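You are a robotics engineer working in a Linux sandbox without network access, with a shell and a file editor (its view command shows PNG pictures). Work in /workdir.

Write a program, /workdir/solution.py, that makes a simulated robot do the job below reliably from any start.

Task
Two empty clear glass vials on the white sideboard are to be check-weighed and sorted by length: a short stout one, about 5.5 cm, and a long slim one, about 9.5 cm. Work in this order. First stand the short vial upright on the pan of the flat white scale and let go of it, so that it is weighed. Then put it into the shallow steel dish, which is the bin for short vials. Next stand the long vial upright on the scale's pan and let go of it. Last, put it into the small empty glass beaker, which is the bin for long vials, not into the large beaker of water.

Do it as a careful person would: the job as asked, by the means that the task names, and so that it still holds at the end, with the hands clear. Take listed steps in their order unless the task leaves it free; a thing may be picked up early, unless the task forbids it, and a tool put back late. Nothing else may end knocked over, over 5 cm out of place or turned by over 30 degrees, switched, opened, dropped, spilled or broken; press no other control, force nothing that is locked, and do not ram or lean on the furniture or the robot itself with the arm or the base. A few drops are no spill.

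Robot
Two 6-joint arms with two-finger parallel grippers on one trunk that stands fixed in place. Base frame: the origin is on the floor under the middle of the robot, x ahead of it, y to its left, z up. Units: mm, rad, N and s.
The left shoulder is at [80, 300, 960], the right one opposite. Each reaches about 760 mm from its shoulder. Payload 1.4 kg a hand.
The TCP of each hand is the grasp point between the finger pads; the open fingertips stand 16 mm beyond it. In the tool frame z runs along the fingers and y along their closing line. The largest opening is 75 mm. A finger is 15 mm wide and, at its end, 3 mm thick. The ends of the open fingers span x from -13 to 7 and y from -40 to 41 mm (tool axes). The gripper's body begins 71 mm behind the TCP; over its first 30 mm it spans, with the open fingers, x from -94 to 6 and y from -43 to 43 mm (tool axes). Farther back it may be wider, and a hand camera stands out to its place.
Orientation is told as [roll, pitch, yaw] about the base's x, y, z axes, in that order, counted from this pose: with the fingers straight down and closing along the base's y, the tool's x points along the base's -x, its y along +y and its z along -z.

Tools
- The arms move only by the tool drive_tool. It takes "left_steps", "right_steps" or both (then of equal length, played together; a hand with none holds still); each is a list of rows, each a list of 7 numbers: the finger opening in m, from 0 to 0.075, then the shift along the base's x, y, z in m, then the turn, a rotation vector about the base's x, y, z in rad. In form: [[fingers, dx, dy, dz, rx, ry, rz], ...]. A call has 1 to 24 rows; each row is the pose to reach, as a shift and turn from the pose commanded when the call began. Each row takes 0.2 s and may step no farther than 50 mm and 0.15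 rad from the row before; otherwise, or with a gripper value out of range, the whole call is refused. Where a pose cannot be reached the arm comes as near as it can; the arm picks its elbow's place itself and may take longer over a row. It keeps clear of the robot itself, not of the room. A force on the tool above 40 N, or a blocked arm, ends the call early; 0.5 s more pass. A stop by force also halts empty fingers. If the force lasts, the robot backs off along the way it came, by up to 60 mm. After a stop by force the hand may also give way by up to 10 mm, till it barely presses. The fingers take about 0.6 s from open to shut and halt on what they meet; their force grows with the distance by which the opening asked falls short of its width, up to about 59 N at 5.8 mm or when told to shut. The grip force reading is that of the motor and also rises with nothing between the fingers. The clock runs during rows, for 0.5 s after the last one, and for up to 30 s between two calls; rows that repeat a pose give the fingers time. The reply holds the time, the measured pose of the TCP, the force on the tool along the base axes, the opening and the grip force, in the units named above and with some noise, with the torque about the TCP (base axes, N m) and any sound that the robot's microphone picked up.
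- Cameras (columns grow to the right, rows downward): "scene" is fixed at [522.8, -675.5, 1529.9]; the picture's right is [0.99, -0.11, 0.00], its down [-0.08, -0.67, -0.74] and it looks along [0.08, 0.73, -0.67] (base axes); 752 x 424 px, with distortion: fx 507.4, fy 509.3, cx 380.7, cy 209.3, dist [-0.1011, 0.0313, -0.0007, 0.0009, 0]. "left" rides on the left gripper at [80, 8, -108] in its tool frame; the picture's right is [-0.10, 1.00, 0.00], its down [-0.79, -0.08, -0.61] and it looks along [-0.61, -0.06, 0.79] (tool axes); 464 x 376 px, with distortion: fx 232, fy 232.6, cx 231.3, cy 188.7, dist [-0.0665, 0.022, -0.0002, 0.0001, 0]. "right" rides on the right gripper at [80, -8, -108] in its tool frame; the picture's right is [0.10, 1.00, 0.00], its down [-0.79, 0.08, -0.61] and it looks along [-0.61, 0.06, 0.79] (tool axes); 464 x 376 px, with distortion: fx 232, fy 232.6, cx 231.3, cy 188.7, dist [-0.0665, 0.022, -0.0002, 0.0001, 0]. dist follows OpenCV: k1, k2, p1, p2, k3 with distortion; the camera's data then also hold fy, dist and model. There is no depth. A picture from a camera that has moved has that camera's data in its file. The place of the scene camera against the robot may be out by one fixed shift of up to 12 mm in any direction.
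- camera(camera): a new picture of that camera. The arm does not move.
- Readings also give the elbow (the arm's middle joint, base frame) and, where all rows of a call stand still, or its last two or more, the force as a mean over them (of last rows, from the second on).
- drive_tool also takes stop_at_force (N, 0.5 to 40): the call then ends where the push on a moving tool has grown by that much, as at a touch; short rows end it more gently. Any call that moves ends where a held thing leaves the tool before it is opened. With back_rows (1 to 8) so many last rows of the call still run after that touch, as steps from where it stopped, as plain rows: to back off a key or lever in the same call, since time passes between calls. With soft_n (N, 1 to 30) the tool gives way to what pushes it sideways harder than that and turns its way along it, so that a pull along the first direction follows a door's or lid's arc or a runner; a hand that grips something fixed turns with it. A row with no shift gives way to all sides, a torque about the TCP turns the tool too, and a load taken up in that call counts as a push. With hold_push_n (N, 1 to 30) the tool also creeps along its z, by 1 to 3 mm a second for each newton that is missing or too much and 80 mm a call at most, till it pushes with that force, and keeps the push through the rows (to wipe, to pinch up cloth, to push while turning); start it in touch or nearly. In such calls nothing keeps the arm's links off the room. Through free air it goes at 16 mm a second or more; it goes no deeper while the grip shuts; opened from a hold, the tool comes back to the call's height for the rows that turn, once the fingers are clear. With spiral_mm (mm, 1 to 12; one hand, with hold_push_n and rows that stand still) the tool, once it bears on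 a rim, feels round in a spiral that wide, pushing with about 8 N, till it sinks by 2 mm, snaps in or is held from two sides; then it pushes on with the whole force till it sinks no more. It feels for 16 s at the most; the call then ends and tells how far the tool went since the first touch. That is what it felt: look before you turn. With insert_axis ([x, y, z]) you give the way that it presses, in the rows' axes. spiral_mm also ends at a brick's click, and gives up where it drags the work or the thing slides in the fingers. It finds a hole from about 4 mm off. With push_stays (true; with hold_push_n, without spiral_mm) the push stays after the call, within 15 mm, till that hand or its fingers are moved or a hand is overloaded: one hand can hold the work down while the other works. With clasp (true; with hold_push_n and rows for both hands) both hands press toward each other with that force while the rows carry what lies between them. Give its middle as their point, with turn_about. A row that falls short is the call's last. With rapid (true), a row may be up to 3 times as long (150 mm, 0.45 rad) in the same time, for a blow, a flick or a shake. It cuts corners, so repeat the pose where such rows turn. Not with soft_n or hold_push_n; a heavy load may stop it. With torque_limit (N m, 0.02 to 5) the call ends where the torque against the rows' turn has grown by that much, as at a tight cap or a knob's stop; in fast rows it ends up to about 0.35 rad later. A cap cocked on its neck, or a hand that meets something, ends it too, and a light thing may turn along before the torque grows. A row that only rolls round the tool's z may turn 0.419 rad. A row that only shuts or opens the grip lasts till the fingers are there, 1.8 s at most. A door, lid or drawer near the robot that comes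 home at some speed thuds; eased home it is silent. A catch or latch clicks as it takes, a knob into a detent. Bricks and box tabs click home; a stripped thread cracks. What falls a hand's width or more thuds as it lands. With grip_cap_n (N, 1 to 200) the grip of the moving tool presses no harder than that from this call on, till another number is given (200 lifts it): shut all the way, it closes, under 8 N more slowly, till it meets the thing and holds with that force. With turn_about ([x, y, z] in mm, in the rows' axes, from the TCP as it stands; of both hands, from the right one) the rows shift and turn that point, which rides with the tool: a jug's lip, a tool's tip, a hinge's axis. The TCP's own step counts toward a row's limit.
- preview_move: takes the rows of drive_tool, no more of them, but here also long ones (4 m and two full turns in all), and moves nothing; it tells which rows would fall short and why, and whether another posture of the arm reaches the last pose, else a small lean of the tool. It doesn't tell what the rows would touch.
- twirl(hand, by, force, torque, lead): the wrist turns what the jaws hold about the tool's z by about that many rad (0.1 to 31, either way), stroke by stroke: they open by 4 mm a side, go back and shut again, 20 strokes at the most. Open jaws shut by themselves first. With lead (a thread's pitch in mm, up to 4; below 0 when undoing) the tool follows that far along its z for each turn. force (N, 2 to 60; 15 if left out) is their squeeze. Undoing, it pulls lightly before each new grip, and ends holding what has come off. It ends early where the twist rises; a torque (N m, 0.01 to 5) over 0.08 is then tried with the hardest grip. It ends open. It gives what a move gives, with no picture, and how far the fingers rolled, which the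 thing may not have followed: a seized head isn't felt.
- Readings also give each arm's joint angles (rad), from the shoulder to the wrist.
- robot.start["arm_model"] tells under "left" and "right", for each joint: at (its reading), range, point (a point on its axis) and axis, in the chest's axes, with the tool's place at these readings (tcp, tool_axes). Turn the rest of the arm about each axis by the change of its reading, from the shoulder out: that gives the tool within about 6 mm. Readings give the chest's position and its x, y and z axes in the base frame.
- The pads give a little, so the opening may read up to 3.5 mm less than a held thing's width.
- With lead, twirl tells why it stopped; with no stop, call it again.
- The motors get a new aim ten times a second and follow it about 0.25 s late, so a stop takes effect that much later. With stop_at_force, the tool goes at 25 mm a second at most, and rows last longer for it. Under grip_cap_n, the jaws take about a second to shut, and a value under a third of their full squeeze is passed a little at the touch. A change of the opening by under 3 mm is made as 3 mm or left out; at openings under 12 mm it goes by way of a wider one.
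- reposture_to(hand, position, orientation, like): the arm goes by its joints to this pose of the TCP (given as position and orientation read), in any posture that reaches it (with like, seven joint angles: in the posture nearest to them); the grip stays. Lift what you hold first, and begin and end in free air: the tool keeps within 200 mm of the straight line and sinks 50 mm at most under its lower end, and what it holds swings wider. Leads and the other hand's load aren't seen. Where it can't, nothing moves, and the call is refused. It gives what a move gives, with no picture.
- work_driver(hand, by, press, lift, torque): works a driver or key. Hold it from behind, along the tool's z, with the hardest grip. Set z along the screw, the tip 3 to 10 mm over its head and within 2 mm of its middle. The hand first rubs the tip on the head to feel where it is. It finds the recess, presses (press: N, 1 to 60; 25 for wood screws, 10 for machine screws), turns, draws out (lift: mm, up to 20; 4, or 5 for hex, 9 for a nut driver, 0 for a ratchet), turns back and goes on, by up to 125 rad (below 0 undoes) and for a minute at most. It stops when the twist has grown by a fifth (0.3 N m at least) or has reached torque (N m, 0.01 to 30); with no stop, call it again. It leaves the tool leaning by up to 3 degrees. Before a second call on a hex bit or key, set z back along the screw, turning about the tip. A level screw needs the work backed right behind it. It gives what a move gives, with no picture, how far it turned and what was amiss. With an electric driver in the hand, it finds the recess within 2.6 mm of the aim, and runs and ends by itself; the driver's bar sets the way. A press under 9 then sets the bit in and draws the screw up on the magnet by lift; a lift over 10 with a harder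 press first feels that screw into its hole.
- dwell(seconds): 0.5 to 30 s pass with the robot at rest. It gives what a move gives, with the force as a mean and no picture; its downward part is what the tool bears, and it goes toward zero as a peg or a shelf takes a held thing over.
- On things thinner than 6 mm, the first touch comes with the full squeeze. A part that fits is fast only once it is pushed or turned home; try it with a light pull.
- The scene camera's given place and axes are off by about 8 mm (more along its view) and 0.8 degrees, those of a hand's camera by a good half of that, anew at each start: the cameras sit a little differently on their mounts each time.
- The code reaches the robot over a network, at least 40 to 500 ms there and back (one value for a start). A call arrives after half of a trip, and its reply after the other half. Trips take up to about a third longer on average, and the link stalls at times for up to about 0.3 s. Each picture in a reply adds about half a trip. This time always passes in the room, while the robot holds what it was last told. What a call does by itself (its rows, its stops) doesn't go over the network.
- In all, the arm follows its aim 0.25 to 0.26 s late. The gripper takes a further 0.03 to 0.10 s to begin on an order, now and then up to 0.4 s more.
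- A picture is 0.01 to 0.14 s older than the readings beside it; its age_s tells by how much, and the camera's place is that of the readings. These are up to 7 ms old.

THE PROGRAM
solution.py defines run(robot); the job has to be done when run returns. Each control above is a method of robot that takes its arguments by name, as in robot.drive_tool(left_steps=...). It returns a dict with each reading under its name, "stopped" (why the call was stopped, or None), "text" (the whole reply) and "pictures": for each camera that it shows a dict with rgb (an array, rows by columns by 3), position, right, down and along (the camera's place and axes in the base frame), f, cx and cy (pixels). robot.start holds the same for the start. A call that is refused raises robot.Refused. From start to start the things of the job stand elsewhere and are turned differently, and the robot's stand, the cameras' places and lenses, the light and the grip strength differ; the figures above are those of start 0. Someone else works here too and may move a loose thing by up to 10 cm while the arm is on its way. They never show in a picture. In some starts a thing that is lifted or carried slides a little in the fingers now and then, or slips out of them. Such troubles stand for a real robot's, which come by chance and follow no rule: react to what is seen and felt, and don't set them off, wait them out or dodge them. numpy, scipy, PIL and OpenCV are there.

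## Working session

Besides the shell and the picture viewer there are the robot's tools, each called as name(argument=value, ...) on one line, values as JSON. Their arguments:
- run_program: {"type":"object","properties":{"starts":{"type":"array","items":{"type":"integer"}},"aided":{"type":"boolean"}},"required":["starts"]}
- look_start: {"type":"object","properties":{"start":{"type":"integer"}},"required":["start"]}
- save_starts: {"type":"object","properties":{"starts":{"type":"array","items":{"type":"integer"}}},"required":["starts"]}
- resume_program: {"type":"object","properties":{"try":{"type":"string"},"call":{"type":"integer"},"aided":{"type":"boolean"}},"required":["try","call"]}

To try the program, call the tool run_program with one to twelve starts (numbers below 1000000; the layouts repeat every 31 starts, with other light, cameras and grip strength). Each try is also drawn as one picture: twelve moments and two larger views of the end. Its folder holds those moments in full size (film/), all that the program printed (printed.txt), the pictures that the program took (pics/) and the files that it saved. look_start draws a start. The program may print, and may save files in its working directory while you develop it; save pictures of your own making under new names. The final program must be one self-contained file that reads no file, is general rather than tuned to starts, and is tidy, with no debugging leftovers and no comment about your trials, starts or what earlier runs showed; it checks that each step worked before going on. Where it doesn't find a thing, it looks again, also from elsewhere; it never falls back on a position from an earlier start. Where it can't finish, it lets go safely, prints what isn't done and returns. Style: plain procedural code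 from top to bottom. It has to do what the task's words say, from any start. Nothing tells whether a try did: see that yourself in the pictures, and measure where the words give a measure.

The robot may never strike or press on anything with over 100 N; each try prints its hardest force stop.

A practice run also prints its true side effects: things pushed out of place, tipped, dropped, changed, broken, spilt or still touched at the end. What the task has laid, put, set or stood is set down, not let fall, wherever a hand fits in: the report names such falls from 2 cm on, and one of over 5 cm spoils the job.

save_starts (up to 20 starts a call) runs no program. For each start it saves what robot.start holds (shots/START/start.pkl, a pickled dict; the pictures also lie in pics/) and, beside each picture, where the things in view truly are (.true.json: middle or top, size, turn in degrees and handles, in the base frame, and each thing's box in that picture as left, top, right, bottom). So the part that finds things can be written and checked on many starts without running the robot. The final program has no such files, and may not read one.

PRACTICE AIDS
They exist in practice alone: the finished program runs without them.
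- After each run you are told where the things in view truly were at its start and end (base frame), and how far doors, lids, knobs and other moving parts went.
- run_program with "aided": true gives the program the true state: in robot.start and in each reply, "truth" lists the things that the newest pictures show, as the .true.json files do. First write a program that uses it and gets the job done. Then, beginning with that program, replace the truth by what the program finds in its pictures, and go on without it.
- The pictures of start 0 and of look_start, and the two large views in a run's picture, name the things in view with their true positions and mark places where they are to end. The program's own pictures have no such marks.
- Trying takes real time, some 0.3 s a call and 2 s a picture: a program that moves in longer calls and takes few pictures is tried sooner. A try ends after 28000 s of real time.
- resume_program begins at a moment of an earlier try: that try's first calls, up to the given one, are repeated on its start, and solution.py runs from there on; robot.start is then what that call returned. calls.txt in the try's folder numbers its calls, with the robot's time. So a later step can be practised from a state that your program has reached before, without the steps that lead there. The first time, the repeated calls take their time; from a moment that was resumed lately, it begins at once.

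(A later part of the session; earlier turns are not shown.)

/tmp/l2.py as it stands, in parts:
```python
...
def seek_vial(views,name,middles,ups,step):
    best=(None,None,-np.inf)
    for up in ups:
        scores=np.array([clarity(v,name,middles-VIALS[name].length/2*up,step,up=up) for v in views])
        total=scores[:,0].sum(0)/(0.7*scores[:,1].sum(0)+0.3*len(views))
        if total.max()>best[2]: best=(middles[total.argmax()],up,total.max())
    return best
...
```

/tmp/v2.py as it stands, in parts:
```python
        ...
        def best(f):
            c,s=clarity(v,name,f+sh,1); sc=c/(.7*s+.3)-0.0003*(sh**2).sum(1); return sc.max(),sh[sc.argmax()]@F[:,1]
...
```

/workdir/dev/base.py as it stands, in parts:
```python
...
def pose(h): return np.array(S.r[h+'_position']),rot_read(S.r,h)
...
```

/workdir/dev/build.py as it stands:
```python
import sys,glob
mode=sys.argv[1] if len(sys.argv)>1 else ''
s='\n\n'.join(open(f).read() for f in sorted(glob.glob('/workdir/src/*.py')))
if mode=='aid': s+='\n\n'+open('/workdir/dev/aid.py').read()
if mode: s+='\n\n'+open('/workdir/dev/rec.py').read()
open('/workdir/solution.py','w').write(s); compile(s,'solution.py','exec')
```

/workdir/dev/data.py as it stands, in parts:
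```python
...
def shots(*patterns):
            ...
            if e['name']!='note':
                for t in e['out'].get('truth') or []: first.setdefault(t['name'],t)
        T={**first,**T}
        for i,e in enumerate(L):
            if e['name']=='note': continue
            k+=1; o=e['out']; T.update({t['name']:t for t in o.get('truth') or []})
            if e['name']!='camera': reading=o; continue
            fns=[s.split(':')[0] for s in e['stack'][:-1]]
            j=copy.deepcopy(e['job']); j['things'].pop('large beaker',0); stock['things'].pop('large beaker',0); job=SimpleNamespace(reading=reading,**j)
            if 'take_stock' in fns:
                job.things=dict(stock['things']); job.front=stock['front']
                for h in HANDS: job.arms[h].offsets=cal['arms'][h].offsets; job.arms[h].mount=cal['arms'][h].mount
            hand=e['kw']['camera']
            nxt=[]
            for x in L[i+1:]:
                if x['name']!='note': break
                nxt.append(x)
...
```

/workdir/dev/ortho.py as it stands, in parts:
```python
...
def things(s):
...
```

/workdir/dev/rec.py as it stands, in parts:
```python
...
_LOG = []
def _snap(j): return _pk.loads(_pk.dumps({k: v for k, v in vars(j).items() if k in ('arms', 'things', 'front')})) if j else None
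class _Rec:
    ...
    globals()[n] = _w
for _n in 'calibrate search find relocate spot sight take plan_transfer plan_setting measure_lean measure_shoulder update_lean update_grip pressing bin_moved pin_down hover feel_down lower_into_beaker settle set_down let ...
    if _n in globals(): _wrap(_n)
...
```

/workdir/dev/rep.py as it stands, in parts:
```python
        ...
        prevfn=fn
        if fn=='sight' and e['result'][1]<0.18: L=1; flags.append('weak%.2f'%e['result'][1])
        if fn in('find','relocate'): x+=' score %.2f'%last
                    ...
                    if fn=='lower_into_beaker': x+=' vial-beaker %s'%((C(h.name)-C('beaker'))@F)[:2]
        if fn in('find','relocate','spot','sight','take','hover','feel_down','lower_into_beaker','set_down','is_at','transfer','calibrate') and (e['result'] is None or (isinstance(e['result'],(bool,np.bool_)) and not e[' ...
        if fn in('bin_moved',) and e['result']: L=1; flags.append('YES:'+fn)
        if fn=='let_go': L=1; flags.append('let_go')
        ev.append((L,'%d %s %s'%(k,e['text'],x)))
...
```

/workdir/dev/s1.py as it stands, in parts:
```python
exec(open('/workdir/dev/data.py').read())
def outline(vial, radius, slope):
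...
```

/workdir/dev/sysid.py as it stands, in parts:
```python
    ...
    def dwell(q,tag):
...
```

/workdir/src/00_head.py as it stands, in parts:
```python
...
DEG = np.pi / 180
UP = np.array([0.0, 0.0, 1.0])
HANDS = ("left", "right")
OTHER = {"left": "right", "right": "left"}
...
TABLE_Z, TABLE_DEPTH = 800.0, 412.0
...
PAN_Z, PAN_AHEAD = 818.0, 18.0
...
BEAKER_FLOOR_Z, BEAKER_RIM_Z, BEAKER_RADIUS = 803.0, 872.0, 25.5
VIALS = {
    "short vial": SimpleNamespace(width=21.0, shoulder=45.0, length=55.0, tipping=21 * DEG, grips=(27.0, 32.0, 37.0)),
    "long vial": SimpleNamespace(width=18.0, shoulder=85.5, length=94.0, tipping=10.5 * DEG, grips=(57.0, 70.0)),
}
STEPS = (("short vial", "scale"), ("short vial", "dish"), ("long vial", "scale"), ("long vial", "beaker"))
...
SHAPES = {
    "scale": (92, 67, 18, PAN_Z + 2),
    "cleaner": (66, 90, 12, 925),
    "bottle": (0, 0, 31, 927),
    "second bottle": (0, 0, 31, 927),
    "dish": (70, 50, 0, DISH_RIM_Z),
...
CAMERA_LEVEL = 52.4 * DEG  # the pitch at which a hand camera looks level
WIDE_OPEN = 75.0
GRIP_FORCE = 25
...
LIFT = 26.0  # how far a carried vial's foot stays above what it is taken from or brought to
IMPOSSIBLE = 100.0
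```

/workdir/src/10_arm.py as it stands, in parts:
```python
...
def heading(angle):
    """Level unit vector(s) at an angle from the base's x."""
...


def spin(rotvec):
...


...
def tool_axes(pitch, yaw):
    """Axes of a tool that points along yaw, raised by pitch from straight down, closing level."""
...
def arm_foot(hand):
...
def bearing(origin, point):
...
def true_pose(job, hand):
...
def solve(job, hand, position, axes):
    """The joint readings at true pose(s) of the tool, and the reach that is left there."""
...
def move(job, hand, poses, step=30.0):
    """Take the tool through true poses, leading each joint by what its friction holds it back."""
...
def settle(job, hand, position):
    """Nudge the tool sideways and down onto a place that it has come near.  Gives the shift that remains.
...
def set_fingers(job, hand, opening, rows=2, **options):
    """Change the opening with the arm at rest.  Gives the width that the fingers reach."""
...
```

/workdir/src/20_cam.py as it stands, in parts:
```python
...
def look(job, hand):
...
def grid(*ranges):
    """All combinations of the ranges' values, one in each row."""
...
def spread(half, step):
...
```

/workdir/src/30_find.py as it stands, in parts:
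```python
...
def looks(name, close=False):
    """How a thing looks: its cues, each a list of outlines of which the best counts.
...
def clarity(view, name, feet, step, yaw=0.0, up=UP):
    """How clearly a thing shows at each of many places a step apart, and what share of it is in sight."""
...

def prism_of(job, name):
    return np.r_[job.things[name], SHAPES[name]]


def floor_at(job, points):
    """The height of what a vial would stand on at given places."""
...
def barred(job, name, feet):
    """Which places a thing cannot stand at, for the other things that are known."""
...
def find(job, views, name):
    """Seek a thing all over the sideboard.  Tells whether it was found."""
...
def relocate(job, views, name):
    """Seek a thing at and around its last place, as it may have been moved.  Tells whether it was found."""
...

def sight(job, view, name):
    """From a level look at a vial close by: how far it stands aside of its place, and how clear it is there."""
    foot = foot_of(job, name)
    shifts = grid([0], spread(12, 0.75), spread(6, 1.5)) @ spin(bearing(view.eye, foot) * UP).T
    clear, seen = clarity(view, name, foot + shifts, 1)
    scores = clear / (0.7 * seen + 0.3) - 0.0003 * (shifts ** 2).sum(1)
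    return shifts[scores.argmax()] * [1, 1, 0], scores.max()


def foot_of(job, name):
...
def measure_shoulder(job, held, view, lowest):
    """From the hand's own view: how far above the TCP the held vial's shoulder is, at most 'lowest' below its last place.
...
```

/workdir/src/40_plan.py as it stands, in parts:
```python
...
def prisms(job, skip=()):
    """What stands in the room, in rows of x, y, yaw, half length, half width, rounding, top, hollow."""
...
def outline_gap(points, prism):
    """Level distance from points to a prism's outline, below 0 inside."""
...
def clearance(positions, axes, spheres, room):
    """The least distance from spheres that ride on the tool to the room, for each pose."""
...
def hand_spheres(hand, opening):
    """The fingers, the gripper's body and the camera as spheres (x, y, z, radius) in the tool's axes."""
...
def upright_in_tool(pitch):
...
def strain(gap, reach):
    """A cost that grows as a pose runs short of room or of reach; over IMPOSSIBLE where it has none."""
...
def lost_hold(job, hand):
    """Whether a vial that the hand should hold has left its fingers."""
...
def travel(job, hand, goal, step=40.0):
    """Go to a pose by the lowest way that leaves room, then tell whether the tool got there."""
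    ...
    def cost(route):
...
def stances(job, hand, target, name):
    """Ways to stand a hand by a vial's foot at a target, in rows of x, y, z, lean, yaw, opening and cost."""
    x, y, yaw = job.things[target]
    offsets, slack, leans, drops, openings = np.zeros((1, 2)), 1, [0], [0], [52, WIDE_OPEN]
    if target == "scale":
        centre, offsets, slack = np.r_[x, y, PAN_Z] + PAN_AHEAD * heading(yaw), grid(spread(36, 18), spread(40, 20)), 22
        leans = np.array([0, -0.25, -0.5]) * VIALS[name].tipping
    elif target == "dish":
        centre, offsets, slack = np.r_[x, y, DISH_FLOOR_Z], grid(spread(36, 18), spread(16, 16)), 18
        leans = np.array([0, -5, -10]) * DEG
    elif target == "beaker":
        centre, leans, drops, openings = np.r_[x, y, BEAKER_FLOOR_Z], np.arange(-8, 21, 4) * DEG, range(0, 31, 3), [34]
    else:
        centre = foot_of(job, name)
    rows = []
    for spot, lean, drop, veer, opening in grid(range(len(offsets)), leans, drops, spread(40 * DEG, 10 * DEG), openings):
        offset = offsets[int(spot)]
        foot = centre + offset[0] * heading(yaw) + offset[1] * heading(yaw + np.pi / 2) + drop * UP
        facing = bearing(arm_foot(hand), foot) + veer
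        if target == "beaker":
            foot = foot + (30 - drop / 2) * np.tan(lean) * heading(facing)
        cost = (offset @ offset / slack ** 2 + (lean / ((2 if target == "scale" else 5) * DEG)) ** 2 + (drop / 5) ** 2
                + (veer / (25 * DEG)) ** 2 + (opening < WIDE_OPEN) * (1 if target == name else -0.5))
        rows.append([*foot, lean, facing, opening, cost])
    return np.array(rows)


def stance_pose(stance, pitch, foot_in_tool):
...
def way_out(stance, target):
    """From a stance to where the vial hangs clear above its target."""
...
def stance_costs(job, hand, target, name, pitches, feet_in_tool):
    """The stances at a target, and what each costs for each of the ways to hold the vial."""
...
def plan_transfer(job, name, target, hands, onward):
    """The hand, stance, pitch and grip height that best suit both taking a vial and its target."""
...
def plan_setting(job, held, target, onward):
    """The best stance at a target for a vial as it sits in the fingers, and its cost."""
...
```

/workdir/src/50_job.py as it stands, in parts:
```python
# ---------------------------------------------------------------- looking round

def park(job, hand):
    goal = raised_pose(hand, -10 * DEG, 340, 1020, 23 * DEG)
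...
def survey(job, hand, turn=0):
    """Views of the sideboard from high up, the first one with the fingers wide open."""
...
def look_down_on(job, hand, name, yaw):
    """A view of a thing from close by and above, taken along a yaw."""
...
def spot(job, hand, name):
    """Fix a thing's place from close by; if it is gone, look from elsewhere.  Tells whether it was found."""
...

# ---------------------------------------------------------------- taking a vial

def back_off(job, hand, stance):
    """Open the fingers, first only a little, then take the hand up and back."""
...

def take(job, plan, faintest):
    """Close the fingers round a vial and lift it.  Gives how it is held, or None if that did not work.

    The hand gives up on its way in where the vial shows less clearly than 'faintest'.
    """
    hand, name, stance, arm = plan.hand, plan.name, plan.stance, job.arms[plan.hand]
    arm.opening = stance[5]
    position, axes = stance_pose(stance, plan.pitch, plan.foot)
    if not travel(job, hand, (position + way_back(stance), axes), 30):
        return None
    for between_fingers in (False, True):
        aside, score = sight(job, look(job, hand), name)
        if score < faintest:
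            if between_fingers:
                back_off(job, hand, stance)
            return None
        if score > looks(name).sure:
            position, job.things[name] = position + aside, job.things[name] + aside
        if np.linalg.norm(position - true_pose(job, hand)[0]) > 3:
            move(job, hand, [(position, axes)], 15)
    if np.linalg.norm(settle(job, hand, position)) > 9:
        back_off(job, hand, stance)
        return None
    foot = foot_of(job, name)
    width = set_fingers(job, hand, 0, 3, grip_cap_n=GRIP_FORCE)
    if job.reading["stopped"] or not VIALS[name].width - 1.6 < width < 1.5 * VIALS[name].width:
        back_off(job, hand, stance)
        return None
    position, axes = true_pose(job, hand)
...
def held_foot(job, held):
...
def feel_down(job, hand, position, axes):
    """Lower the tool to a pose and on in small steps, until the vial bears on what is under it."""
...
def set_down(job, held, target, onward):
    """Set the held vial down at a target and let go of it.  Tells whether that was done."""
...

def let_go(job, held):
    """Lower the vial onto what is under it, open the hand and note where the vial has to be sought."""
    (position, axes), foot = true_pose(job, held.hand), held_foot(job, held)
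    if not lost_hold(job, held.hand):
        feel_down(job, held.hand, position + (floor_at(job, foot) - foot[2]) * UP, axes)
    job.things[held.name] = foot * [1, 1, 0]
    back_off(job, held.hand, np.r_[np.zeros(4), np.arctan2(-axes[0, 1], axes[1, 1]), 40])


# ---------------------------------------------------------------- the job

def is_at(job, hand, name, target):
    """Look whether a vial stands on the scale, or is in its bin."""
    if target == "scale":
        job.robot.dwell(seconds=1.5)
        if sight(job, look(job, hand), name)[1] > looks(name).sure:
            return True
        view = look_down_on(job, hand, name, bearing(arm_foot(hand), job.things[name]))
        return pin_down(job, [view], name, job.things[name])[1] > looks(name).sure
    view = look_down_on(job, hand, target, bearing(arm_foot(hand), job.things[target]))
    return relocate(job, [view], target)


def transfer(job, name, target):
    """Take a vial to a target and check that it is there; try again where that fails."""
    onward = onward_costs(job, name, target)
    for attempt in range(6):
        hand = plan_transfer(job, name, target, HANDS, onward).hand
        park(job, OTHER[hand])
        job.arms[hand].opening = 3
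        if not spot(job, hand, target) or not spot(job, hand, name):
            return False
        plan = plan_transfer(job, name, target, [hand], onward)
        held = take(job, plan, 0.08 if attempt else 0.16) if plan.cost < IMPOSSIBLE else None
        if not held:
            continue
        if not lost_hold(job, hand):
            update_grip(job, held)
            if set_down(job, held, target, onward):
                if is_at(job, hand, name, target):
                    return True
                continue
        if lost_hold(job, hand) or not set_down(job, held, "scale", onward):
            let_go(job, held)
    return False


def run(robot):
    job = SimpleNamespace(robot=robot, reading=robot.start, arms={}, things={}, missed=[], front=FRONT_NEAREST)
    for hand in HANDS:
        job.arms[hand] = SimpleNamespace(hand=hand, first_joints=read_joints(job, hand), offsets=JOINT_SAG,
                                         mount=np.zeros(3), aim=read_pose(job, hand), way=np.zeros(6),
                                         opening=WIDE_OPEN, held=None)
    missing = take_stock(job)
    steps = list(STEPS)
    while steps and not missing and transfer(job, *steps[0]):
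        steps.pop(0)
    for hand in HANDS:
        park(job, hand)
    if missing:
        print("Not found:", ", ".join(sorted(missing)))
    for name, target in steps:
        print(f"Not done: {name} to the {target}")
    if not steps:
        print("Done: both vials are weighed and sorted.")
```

```bash
cd /workdir; cp -r src dev/old4; python3 - <<'E'
def sub(f,a,b):
    s=open(f).read(); assert s.count(a)==1,(f,a,s.count(a)); open(f,'w').write(s.replace(a,b))
def cut(f,a,b,new):
    s=open(f).read(); i=s.index(a); j=s.index(b,i) if b else len(s); open(f,'w').write(s[:i]+new+s[j:])
f='src/30_find.py'
sub(f,'''def prism_of(job, name):
    return np.r_[job.things[name], SHAPES[name]]
''','''def prism_of(job, name):
    if name in job.lying:
        return np.r_[job.things[name], VIALS[name].length / 2, VIALS[name].width / 2, 2, TABLE_Z + VIALS[name].width]
    return np.r_[job.things[name], SHAPES[name]]
''')
sub(f,'''def sight(job, view, name):''','''def seek_vial(views, name, middles, ups, step):
    """Of many places of a vial's middle and directions of its axis, the pair that the views agree on best.

    With them comes how clear the vial is there.
    """
    finds = []
    for up in ups:
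        clear, seen = np.sum([clarity(view, name, middles - VIALS[name].length / 2 * up, step, up=up)
                              for view in views], 0)
        scores = clear / (0.7 * seen + 0.3 * len(views))
        finds.append((middles[scores.argmax()], up, scores.max()))
    return max(finds, key=lambda find: find[2])


def find_vial(job, views, name, spots):
    """Seek a vial at spots 4 mm apart, standing or lying, and note where it seems to be.  Gives how clear it is."""
    vial, finds = VIALS[name], []
    spots = spots[~barred(job, name, spots)]
    spots[:, 2] = floor_at(job, spots)
    for height, ups in ((vial.length / 2, [UP]), (vial.width / 2, heading(np.arange(0, 360, 15) * DEG))):
        middle, up, _ = seek_vial(views, name, spots + height * UP, ups, 4)
        finds.append(seek_vial(views, name, middle + grid(spread(6, 1.5), spread(6, 1.5), [0]),
                               spin(np.outer(spread(10 * DEG, 5 * DEG), UP)) @ up, 2))
    lying = finds[1][2] > finds[0][2] + 0.02
    middle, up, score = finds[int(lying)]
    job.things[name] = np.r_[middle[:2], np.arctan2(up[1], up[0]) if lying else 0]
    job.lying = {name} if lying else set()
    return score


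def in_bin(job, view, name, target):
    """Whether a view from above shows a vial in its bin, however it stands, leans or lies there."""
    if not relocate(job, [view], target):
        return False
    x, y, yaw = job.things[target]
    if target == "dish":
        spots = [x, y, 0] + grid(spread(60, 4), spread(40, 4), [0]) @ spin(yaw * UP).T
        last, lying = job.things[name], job.lying
        score = find_vial(job, [view], name, spots)
        if score <= looks(name).sure:
            job.things[name], job.lying = last, lying
    else:
        leans = grid(spread(21 * DEG, 5 * DEG), spread(21 * DEG, 5 * DEG), [0])
        middles = [x, y, BEAKER_FLOOR_Z + VIALS[name].length / 2] + grid(spread(14, 2), spread(14, 2), [0])
        score = seek_vial([view], name, middles, spin(leans) @ UP, 2)[2]
    return score > looks(name).sure


def sight(job, view, name):''')

f='src/40_plan.py'
open(f,'a').write('''

def lying_grips(name, upending):
    """Ways to take a lying vial, in rows of the tool's yaw from the vial's, its pitch, the grip's height and cost.

    Only a hand that leans over the vial's neck can turn it upright.
    """
    vial = VIALS[name]
    if upending:
        table = grid([0], np.arange(-46, -21, 4) * DEG, vial.grips)
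        return np.c_[table, (table[:, 2] - vial.grips[0]) / 4]
    table = grid(spread(30 * DEG, 10 * DEG), [0, np.pi], np.arange(-16, 49, 8) * DEG, vial.shoulder * np.array([0.35, 0.55, 0.75]))
    askew, about, pitches, heights = table.T
    return np.c_[askew + about, pitches, heights,
                 (askew / (9 * DEG)) ** 2 + (pitches / (30 * DEG)) ** 2 + (8 * (heights / vial.shoulder - 0.55)) ** 2]


def lying_pose(job, name, place, grip):
    """The tool's pose(s) with the fingertips on the floor on both sides of a lying vial."""
    position = place * [1, 1, 0] + (grip[..., 2:3] - VIALS[name].length / 2) * heading(place[..., 2])
    return (position + (floor_at(job, place)[..., None] + 14) * UP,
            tool_axes(grip[..., 1], place[..., 2] + grip[..., 0]))


def lying_costs(job, hand, name, places, grips):
    """What it costs a hand to be at a lying vial, for each of many places and ways to take it."""
    position, axes = lying_pose(job, name, places[:, None], grips)
    spheres, room = hand_spheres(hand, NARROW_OPEN), prisms(job, [name])
    spheres[spheres[:, 2] > -20, 3] -= 10
    return grips[:, 3] + np.max([strain(clearance(position + rise * UP, axes, spheres, room),
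                                        solve(job, hand, position + rise * UP, axes)[1]) for rise in (0, 40)], 0)


def upending_costs(job, hand, name, places):
    """The same for taking it so that it can be stood on the scale."""
    grips = lying_grips(name, True)
    upright = grips[:, 1] + np.pi / 2
    setting = stance_costs(job, hand, "scale", name, upright, -grips[:, 2:3] * upright_in_tool(upright))[1].min(0)
    return lying_costs(job, hand, name, places, grips) + setting / 2


def plan_laying(job, hand, name, grip):
    """The tool's pose that lays a vial on a free place near the front edge, from where it can be upended."""
    half = VIALS[name].length / 2
    places = grid(job.front + np.arange(30, 111, 20), spread(480, 30), np.arange(0, 360, 15) * DEG)
    free = places[:, 0] - half * abs(np.cos(places[:, 2])) > job.front + 20
    for other in job.things.keys() - {name}:
        free &= outline_gap(places, prism_of(job, other)) > half + 15
    places = places[free]
    costs = lying_costs(job, hand, name, places, grip[None])[:, 0]
    costs += np.min([upending_costs(job, each, name, places).min(1) for each in HANDS], 0)
    return lying_pose(job, name, places[costs.argmin()], grip)
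''')
sub(f,"[0], [0], [52, WIDE_OPEN]","[0], [0], [NARROW_OPEN, WIDE_OPEN]")
sub('src/00_head.py',"WIDE_OPEN = 75.0","WIDE_OPEN, NARROW_OPEN = 75.0, 52.0")

f='src/50_job.py'
sub(f,'''# ---------------------------------------------------------------- taking a vial
''','''def examine(job, hand, name):
    """After a mishap, find a vial again from two sides, standing or lying.  Tells whether it was found."""
    everywhere, overview = grid(job.front + np.arange(0, TABLE_DEPTH - 15, 4), spread(700, 4), [0]), []
    for _ in range(6):
        last = job.things[name] * [1, 1, 0]
        views = [look_down_on(job, hand, name, bearing(arm_foot(hand), last) + veer) for veer in (-25 * DEG, 25 * DEG)]
        if find_vial(job, views, name, last + grid(spread(120, 4), spread(120, 4), [0])) > looks(name).sure:
            if np.linalg.norm((job.things[name] - last)[:2]) < 60:
                return True
        else:
            park(job, hand)
            overview = overview or survey(job, "left") + survey(job, "right")
            everywhere = everywhere[np.linalg.norm(everywhere - last, axis=1) > 50]
            find_vial(job, overview, name, everywhere)
    return False


# ---------------------------------------------------------------- taking a vial
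''')
cut(f,"def take(job","    hand, name, stance, arm",'''def close_on(job, hand, name, foot, up):
    """Shut the fingers on a vial and lift it.  Gives how it is held, or None if they did not meet it."""
    width = set_fingers(job, hand, 0, 3, grip_cap_n=GRIP_FORCE)
    if job.reading["stopped"] or not VIALS[name].width - 1.6 < width < 1.5 * VIALS[name].width:
        return None
    position, axes = true_pose(job, hand)
    held = SimpleNamespace(name=name, hand=hand, width=width, pitch=np.arctan2(-up @ axes[:, 0], -up @ axes[:, 2]),
                           foot=(foot - position) @ axes * [1, 0, 1], shoulder=VIALS[name].shoulder)
    held.first_foot = held.foot @ upright_in_tool(held.pitch)
    held.shoulder = measure_shoulder(job, held, look(job, hand), 6) - held.first_foot
    job.arms[hand].held, job.lying = held, set()
    del job.things[name]
    move(job, hand, [(position + LIFT * UP, axes)], 12)
    return held


def take(job, plan, faintest):
    """Take a standing vial.  Gives how it is held, or None if that did not work.

    The hand gives up on its way in where the vial shows less clearly than 'faintest'.
    """
''')
cut(f,"    if np.linalg.norm(settle(job, hand, position)) > 9:","\n\n# ------",'''    if np.linalg.norm(settle(job, hand, position)) > 9 or not close_on(job, hand, name, foot_of(job, name), UP):
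        back_off(job, hand, stance)
    return arm.held
''')
cut(f,"def let_go","def transfer",'''def let_go(job, held):
    """Lower the vial onto what is under it, open the hand and note where the vial has to be sought."""
    (position, axes), foot = true_pose(job, held.hand), held_foot(job, held)
    if not lost_hold(job, held.hand):
        feel_down(job, held.hand, position + (floor_at(job, foot) + VIALS[held.name].width / 2 - foot[2]) * UP, axes)
    job.things[held.name] = position * [1, 1, 0]
    back_off(job, held.hand, level_stance(axes))


def level_stance(axes):
    """A stance that faces like the tool, for backing off from a vial that may be lying."""
    return np.r_[np.zeros(4), np.arctan2(-axes[0, 1], axes[1, 1]), 40]


def stand_up(job, name, onward):
    """Stand a lying vial on the scale or, if no hand can upend it there, lay it where one can.

    Tells whether a hand can reach it at all.
    """
    place = job.things[name]
    costs = np.array([upending_costs(job, hand, name, place[None])[0] for hand in HANDS])
    upending = costs.min() < 45
    grips = lying_grips(name, upending)
    if not upending:
        costs = np.array([lying_costs(job, hand, name, place[None], grips)[0] for hand in HANDS])
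    if costs.min() > IMPOSSIBLE:
        return False
    hand, grip = HANDS[costs.min(1).argmin()], grips[costs.min(0).argmin()]
    park(job, OTHER[hand])
    position, axes = lying_pose(job, name, place, grip)
    job.arms[hand].opening = NARROW_OPEN
    if not travel(job, hand, (position + 40 * UP, axes), 25):
        return True
    settle(job, hand, position + 40 * UP)
    feel_down(job, hand, position, axes)
    up = heading(place[2]) if upending else np.cos(np.pi * round(grip[0] / np.pi)) * heading(place[2] + grip[0])
    held = close_on(job, hand, name, position - 4 * UP - grip[2] * up, up)
    if not held:
        back_off(job, hand, level_stance(axes))
    elif upending and not lost_hold(job, hand) and set_down(job, held, "scale", onward):
        park(job, hand)
    else:
        if not upending and not lost_hold(job, hand):
            position, axes = plan_laying(job, hand, name, np.r_[np.pi * round(grip[0] / np.pi), grip[1:]])
            travel(job, hand, (position + LIFT * UP, axes), 20)
        let_go(job, held)
    return True


# ---------------------------------------------------------------- the job

def is_at(job, hand, name, target):
    """Look whether a vial stands on the scale, or is in its bin."""
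    if target != "scale":
        return in_bin(job, look_down_on(job, hand, target, bearing(arm_foot(hand), job.things[target])), name, target)
    job.robot.dwell(seconds=1.5)
    if sight(job, look(job, hand), name)[1] > looks(name).sure:
        return True
    return examine(job, hand, name) and not job.lying and floor_at(job, job.things[name]) == PAN_Z


''')
cut(f,"    for attempt in range(6):\n        hand = plan_transfer","        plan = plan_transfer(job, name, target, [hand]",'''    for attempt in range(10):
        hand = plan_transfer(job, name, target, HANDS, onward).hand
        park(job, OTHER[hand])
        job.arms[hand].opening = 3
        if not spot(job, hand, target):
            return False
        if attempt and target != "scale" and in_bin(job, look(job, hand), name, target):
            return True
        if (attempt or not spot(job, hand, name)) and not examine(job, hand, name):
            return False
        if job.lying:
            if not stand_up(job, name, onward):
                return False
            continue
''')
sub(f,"things={}, missed=[], front","things={}, lying=set(), missed=[], front")
E
cat > dev/topple.py <<'E'
# practice only: make the first try of some transfers lose the vial, to exercise the rescue
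_hover, _done = hover, set()
def hover(job, held, target, onward):
    rng = np.random.default_rng(int(abs(job.front * 1e6)) % 99991 + len(_done))
    if (held.name, target) in _done or (held.name, target) not in _WHICH: return _hover(job, held, target, onward)
    _done.add((held.name, target)); hand = held.hand
    stance, _ = plan_setting(job, held, target, onward)
    goal, gaxes = stance_pose(stance, held.pitch, held.foot); goal = goal + way_out(stance, target)
    p, axes = true_pose(job, hand); share = rng.uniform(0.0, 0.55)
    q = p + share * (goal - p); q[2] = p[2] + 22
    a = rng.uniform(0, 2 * np.pi)
    for sign in (1, -1):
        turned = spin(sign * 32 * DEG * heading(a)) @ axes
        if clearance(q, turned, hand_spheres(hand, 60), prisms(job)) > 8 and solve(job, hand, q, turned)[1] > 3: break
    else: turned = spin(-32 * DEG * -axes[:, 1] * -1) @ axes
    travel(job, hand, (q, turned), 20)
    set_fingers(job, hand, 70); set_fingers(job, hand, 70)
    p, axes = true_pose(job, hand); move(job, hand, [(p + 30 * UP, axes)], 15); set_fingers(job, hand, 0, 3)
    return None
_WHICH = set(STEPS)
_EXTRA = []
E
python3 - <<'E'
s=open('/workdir/dev/build.py').read()
s=s.replace("if mode: s+=","if mode=='topple': s+='\\n\\n'+open('/workdir/dev/topple.py').read()\nif mode: s+=")
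open('/workdir/dev/build.py','w').write(s)
s=open('/workdir/dev/rec.py').read()
s=s.replace("('arms', 'things', 'front')","('arms', 'things', 'front', 'lying')").replace("'calibrate search","'examine find_vial in_bin stand_up plan_laying close_on calibrate search")
open('/workdir/dev/rec.py','w').write(s)
s=open('/workdir/dev/data.py').read()
s=s.replace("job=SimpleNamespace(reading=reading,**j)","job=SimpleNamespace(reading=reading,**{'lying':set(),'missed':[],**j})")
open('/workdir/dev/data.py','w').write(s)
s=open('/workdir/dev/rep.py').read()
s=s.replace("        if fn=='let_go':","""        if fn in('find_vial','examine'):
            n=e['args'][-1]; x='err %s tilt %d %s'%(j['things'][n][:2]-C(n)[:2],tilt(n),'LYING at %s %.0f°'%(j['things'][n][:2].round(),j['things'][n][2]/DEG) if j['lying'] else 'upright'); L=1 if fn=='find_vial' and (e['caller']=='examine' or j['lying']) else 2
        if fn in('stand_up',) or (fn=='close_on' and e['caller']=='stand_up'): L=1; flags.append(fn)
        if fn=='plan_laying': L=1; e['text']='plan_laying %s'%e['result'][0].round()
        if fn=='let_go':""").replace("'is_at','transfer','calibrate')","'is_at','transfer','calibrate','examine')").replace("if fn=='sight' and e['result'][1]","if fn=='sight' and e['result'] and e['result'][1]")
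open('/workdir/dev/rep.py','w').write(s)
E
cat > /tmp/l3.py <<'E'
exec(open('/workdir/dev/data.py').read())
rng=np.random.default_rng(0)
for run in ('012_start41','012_start43','012_start49','012_start51'):
    s=[s for s in shots(run) if 'spot' in s.fns][0]; job=s.job
    for name in VIALS:
        job.things.pop('short vial',0) if name=='long vial' else 0
        a=job.things[name].copy(); sc=job.things['scale']; b=job.things[dict(STEPS)[name]]; n=[0,0,0]; worst=0; t=time.time()
        for k in range(30):
            q=(sc+rng.uniform()*([a,b][k%2]-sc))*[1,1,0]+[*rng.normal(0,30,2),rng.uniform(0,2*np.pi)]
            ends=q*[1,1,0]+np.outer([-1,0,1],heading(q[2]))*VIALS[name].length/2
            if barred(job,name,ends).any() or np.ptp(floor_at(job,ends))>0: continue
            job.things[name]=q; job.lying={name}
            if min(upending_costs(job,h,name,q[None]).min() for h in HANDS)<45: n[0]+=1; continue
            g=lying_grips(name,False); c=np.array([lying_costs(job,h,name,q[None],g)[0] for h in HANDS])
            if c.min()>100: n[2]+=1; print('    no',q[:2],round(q[2]/DEG),round(c.min()),end=';'); continue
            n[1]+=1
            if n[1]<3:
                h=HANDS[c.min(1).argmin()]; gr=g[c.min(0).argmin()]; p,R=plan_laying(job,h,name,np.r_[np.pi*round(gr[0]/np.pi),gr[1:]])
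                yaw=np.arctan2(-R[0,1],R[1,1])-np.pi*round(gr[0]/np.pi); pl=np.r_[(p-(gr[2]-VIALS[name].length/2)*heading(yaw))[:2],yaw]
                print('    lay',h,(gr[:2]/DEG).round(),pl[:2].round(),round(yaw/DEG),'reach %.0f up %.0f'%(solve(job,h,p,R)[1],min(upending_costs(job,x,name,pl[None]).min() for x in HANDS)),end=';')
        print('\n',run,name,'upend/shift/none',n,'%.0fs'%(time.time()-t)); job.things[name]=a; job.lying=set()
E
python3 /tmp/l3.py
```

```text
    lay left [-10.  40.] [499. 180.] -105 reach 50 up 6;    no [635.6 180.1] 263 1378;    lay left [180.  40.] [499.  60.] -270 reach 72 up 6;    no [644.5 -41.3] 112 887;    no [668.9 -44.8] 86 944;
 012_start41 short vial upend/shift/none [1, 17, 3] 17s
    lay right [ 0. 48.] [ 499. -300.] 90 reach 36 up 4;    lay right [ 0. 32.] [ 499. -360.] 90 reach 40 up 4;    no [ 619.3 -268.3] 71 1187;
 012_start41 long vial upend/shift/none [1, 13, 1] 9s
    lay left [ 0. 32.] [551. 300.] 90 reach 24 up 17;    lay left [30. 48.] [551. 270.] -90 reach 15 up 478;    no [705.8 -38.7] 50 808;    no [648.   11.4] 271 831;    no [689.2  84.3] 184 868;    no [668.2 -16.7] 284 1923;    no [696.4  -8.9] 211 1654;    no [677.5  78.4] 6 1243;
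 012_start43 short vial upend/shift/none [0, 9, 6] 14s
    lay right [ 0. 40.] [ 551. -300.] -90 reach 30 up 6;    lay right [190.  32.] [ 551. -480.] -270 reach 38 up 5;    no [683.8   4.7] 357 108;    no [ 730.1 -290.3] 207 2118;    no [ 705.1 -181.3] 82 2007;    no [691.6 -60.6] 143 712;
 012_start43 long vial upend/shift/none [0, 10, 4] 8s
    no [739.    7.7] 138 5479;    no [ 683.4 -121.7] 94 3938;    lay right [10. 48.] [551.  90.] 75 reach 24 up 29;    no [686.1 -85.1] 93 4443;    lay right [180.  48.] [ 551. -390.] -255 reach 79 up 5;    no [729.4  31.4] 53 8707;    no [716.5 -61.2] 324 4507;    no [698.5 -18.1] 8 1982;    no [699.5 -78.1] 238 628;    no [698.6 108.3] 260 7676;
 012_start49 short vial upend/shift/none [0, 7, 8] 14s
    no [ 761.1 -288.4] 83 12618;    lay right [ 0. 48.] [551.  30.] 90 reach 14 up 8;    lay right [210.  48.] [ 571. -390.] -120 reach 44 up 4;    no [ 789.  -301.8] 10 5129;    no [ 694.1 -254.8] 286 2643;    no [ 774.5 -307.3] 258 14705;
 012_start49 long vial upend/shift/none [0, 10, 4] 8s
    lay right [-20.  48.] [502.  60.] 75 reach 76 up 6;    lay left [ 0. 48.] [502. 360.] 90 reach 72 up 6;
 012_start51 short vial upend/shift/none [0, 14, 0] 13s
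    no [ 646.8 -208. ] 90 879;    lay right [190.  48.] [ 522. -450.] -120 reach 52 up 4;    lay right [180.  48.] [ 522. -450.] -120 reach 52 up 4;    no [ 685.  -248.7] 303 1399;
 012_start51 long vial upend/shift/none [2, 7, 2] 7s
```

```bash
cd /workdir; python3 - <<'E'
def sub(f,a,b):
    s=open(f).read(); assert s.count(a)==1,(f,a,s.count(a)); open(f,'w').write(s.replace(a,b))
f='src/40_plan.py'
sub(f,"""    table = grid(spread(30 * DEG, 10 * DEG), [0, np.pi], np.arange(-16, 49, 8) * DEG, vial.shoulder * np.array([0.35, 0.55, 0.75]))
    askew, about, pitches, heights = table.T
    return np.c_[askew + about, pitches, heights,
                 (askew / (9 * DEG)) ** 2 + (pitches / (30 * DEG)) ** 2 + (8 * (heights / vial.shoulder - 0.55)) ** 2]
""","""    askew, about, pitches, shares = grid(spread(50 * DEG, 10 * DEG), [0, np.pi], np.arange(-16, 65, 4) * DEG,
                                         [0.25, 0.4, 0.55, 0.7, 0.85]).T
    return np.c_[askew + about, pitches, shares * vial.shoulder,
                 (askew / (9 * DEG)) ** 2 + (pitches / (30 * DEG)) ** 2 + (8 * (shares - 0.55)) ** 2]
""")
sub(f,"hand_spheres(hand, NARROW_OPEN), prisms(job, [name])","hand_spheres(hand, ASTRIDE), prisms(job, [name])")
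sub('src/00_head.py',"WIDE_OPEN, NARROW_OPEN = 75.0, 52.0","WIDE_OPEN, NARROW_OPEN = 75.0, 52.0\nASTRIDE = 60.0  # the opening over a lying vial")
f='src/50_job.py'
sub(f,"opening = NARROW_OPEN","opening = ASTRIDE")
sub(f,"< width < 1.5 * VIALS[name].width","< width < 2 * VIALS[name].width")
E
python3 /tmp/l3.py | grep upend/; python3 dev/build.py topple
```

```text
 012_start41 short vial upend/shift/none [1, 20, 0] 17s
 012_start41 long vial upend/shift/none [1, 14, 0] 8s
 012_start43 short vial upend/shift/none [0, 13, 2] 13s
 012_start43 long vial upend/shift/none [0, 13, 1] 8s
 012_start49 short vial upend/shift/none [0, 10, 5] 13s
 012_start49 long vial upend/shift/none [0, 11, 3] 8s
 012_start51 short vial upend/shift/none [0, 14, 0] 13s
 012_start51 long vial upend/shift/none [2, 8, 1] 7s
```

run_program(starts=[51,44], aided=true)

```text
start 51: the program ran to its end; ended at 647 s after 331 calls; force stops 0; side effects: none; picture: runs/013_start51/film.png
truly, at the start (base frame, mm): short glass vial middle [558.0, 67.0, 827.0], turned -5.0 degrees; kitchen scale pan top [648.0, -70.0, 818.0], turned -90.0 degrees; return dish top [519.0, 211.0, 804.0], turned 178.0 degrees; slim glass vial middle [534.0, -319.0, 847.0], turned 155.0 degrees; small beaker middle [625.0, -282.0, 836.0], turned -132.0 degrees; steel dish middle [519.0, 211.0, 811.0], turned 178.0 degrees; kitchen scale tare button middle [544.0, -125.0, 819.0], slid to -0.0 (shut 0.0, open 2.0); cleaner lid middle [646.0, 400.0, 918.0], turned to -0.0 degrees (shut 0.0, open 105.0); ultrasonic cleaner middle [650.0, 400.0, 857.0], turned -90.0 degrees; citrus stock bottle middle [680.0, -390.0, 862.0], turned -90.0 degrees; stock bottle cap middle [680.0, -390.0, 918.0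], turned -90.0 degrees; kitchen scale middle [630.0, -70.0, 809.0], turned -90.0 degrees; amber stock bottle middle [680.0, -490.0, 862.0], turned -90.0 degrees; stock bottle cap middle [680.0, -490.0, 918.0], turned -90.0 degrees; large beaker middle [600.0, 590.0, 862.0], turned -90.0 degrees; ultrasonic cleaner cord middle [830.0, 267.0, 824.0]
truly, at the end (base frame, mm): short glass vial middle [620.0, 106.0, 811.0], turned -71.0 degrees; kitchen scale pan top [648.0, -70.0, 818.0], turned -90.0 degrees; return dish top [519.0, 208.0, 804.0], turned 176.0 degrees; slim glass vial middle [541.0, -194.0, 809.0], turned -53.0 degrees; small beaker middle [625.0, -282.0, 836.0], turned -132.0 degrees; cleaner lid middle [646.0, 400.0, 918.0], turned to -0.0 degrees (shut 0.0, open 105.0); steel dish middle [519.0, 208.0, 811.0], turned 176.0 degrees; stock bottle cap middle [680.0, -390.0, 918.0], turned -90.0 degrees; ultrasonic cleaner middle [650.0, 400.0, 857.0], turned -90.0 degrees; stock bottle cap middle [680.0, -490.0, 918.0], turned -90.0 degrees; citrus stock bottle middle [680.0, -390.0, 862.0], turned -90.0 degrees; kitchen scale tare button middle [544.0, -125.0, 819.0], slid to -0.0 (shut 0.0, open 2.0); large beaker middle [600.0, 590.0, 862.0], turned -90.0 degrees; amber stock bottle middle [680.0, -490.0, 862.0], turned -90.0 degrees; kitchen scale middle [630.0, -70.0, 809.0], turned -90.0 degrees
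truly, parts that move: kitchen scale tare button slides from 0 (shut) to 2 (open) mm: -0 at the start, -0 to -0 on the way, -0 at the end; cleaner lid turns from 0 (shut) to 105 (open) degrees: -0 at the start, -0 to -0 on the way, -0 at the end; top sideboard drawer slides from 0 (shut) to 308 (open) mm: 0 at the start, 0 to 0 on the way, 0 at the end; cleaner start button slides from 0 (shut) to 2 (open) mm: -0 at the start, -0 to -0 on the way, -0 at the end; right sideboard door turns from 0 (shut) to 108 (open) degrees: 0 at the start, 0 to 0 on the way, 0 at the end
Not done: long vial to the beaker

start 44: the program ran to its end; ended at 886 s after 412 calls; force stops 0; side effects: none; picture: runs/013_start44/film.png
truly, at the start (base frame, mm): short glass vial middle [506.0, 47.0, 827.0], turned -119.0 degrees; kitchen scale pan top [648.0, -70.0, 818.0], turned -90.0 degrees; return dish top [608.0, 187.0, 804.0], turned -33.0 degrees; slim glass vial middle [497.0, -105.0, 847.0], turned 89.0 degrees; small beaker middle [616.0, -257.0, 836.0], turned -166.0 degrees; kitchen scale tare button middle [544.0, -125.0, 819.0], slid to -0.0 (shut 0.0, open 2.0); steel dish middle [608.0, 187.0, 811.0], turned -33.0 degrees; cleaner lid middle [646.0, 400.0, 918.0], turned to -0.0 degrees (shut 0.0, open 105.0); ultrasonic cleaner middle [650.0, 400.0, 857.0], turned -90.0 degrees; citrus stock bottle middle [680.0, -390.0, 862.0], turned -90.0 degrees; stock bottle cap middle [680.0, -390.0, 918.0], turned -90.0 degrees; kitchen scale middle [630.0, -70.0, 809.0], turned -90.0 degrees; amber stock bottle middle [680.0, -490.0, 862.0], turned -90.0 degrees; stock bottle cap middle [680.0, -490.0, 918.0], turned -90.0 degrees; large beaker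 middle [600.0, 590.0, 862.0], turned -90.0 degrees; ultrasonic cleaner cord middle [830.0, 267.0, 824.0]
truly, at the end (base frame, mm): short glass vial middle [563.0, 102.0, 811.0], turned -129.0 degrees; kitchen scale pan top [648.0, -70.0, 818.0], turned -90.0 degrees; return dish top [608.0, 187.0, 804.0], turned -33.0 degrees; slim glass vial middle [618.0, -257.0, 850.0], turned 6.0 degrees; small beaker middle [624.0, -258.0, 836.0], turned -168.0 degrees; cleaner lid middle [646.0, 400.0, 918.0], turned to -0.0 degrees (shut 0.0, open 105.0); stock bottle cap middle [680.0, -390.0, 918.0], turned -90.0 degrees; ultrasonic cleaner middle [650.0, 400.0, 857.0], turned -90.0 degrees; stock bottle cap middle [680.0, -490.0, 918.0], turned -90.0 degrees; citrus stock bottle middle [680.0, -390.0, 862.0], turned -90.0 degrees; kitchen scale tare button middle [544.0, -125.0, 819.0], slid to -0.0 (shut 0.0, open 2.0); steel dish middle [608.0, 187.0, 811.0], turned -33.0 degrees; amber stock bottle middle [680.0, -490.0, 862.0], turned -90.0 degrees; kitchen scale middle [630.0, -70.0, 809.0], turned -90.0 degrees
truly, parts that move: kitchen scale tare button slides from 0 (shut) to 2 (open) mm: -0 at the start, -0 to -0 on the way, -0 at the end; cleaner lid turns from 0 (shut) to 105 (open) degrees: -0 at the start, -0 to -0 on the way, -0 at the end; top sideboard drawer slides from 0 (shut) to 308 (open) mm: 0 at the start, 0 to 0 on the way, 0 at the end; cleaner start button slides from 0 (shut) to 2 (open) mm: -0 at the start, -0 to -0 on the way, -0 at the end; right sideboard door turns from 0 (shut) to 108 (open) degrees: 0 at the start, 0 to 0 on the way, 0 at the end
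Done: both vials are weighed and sorted.
```

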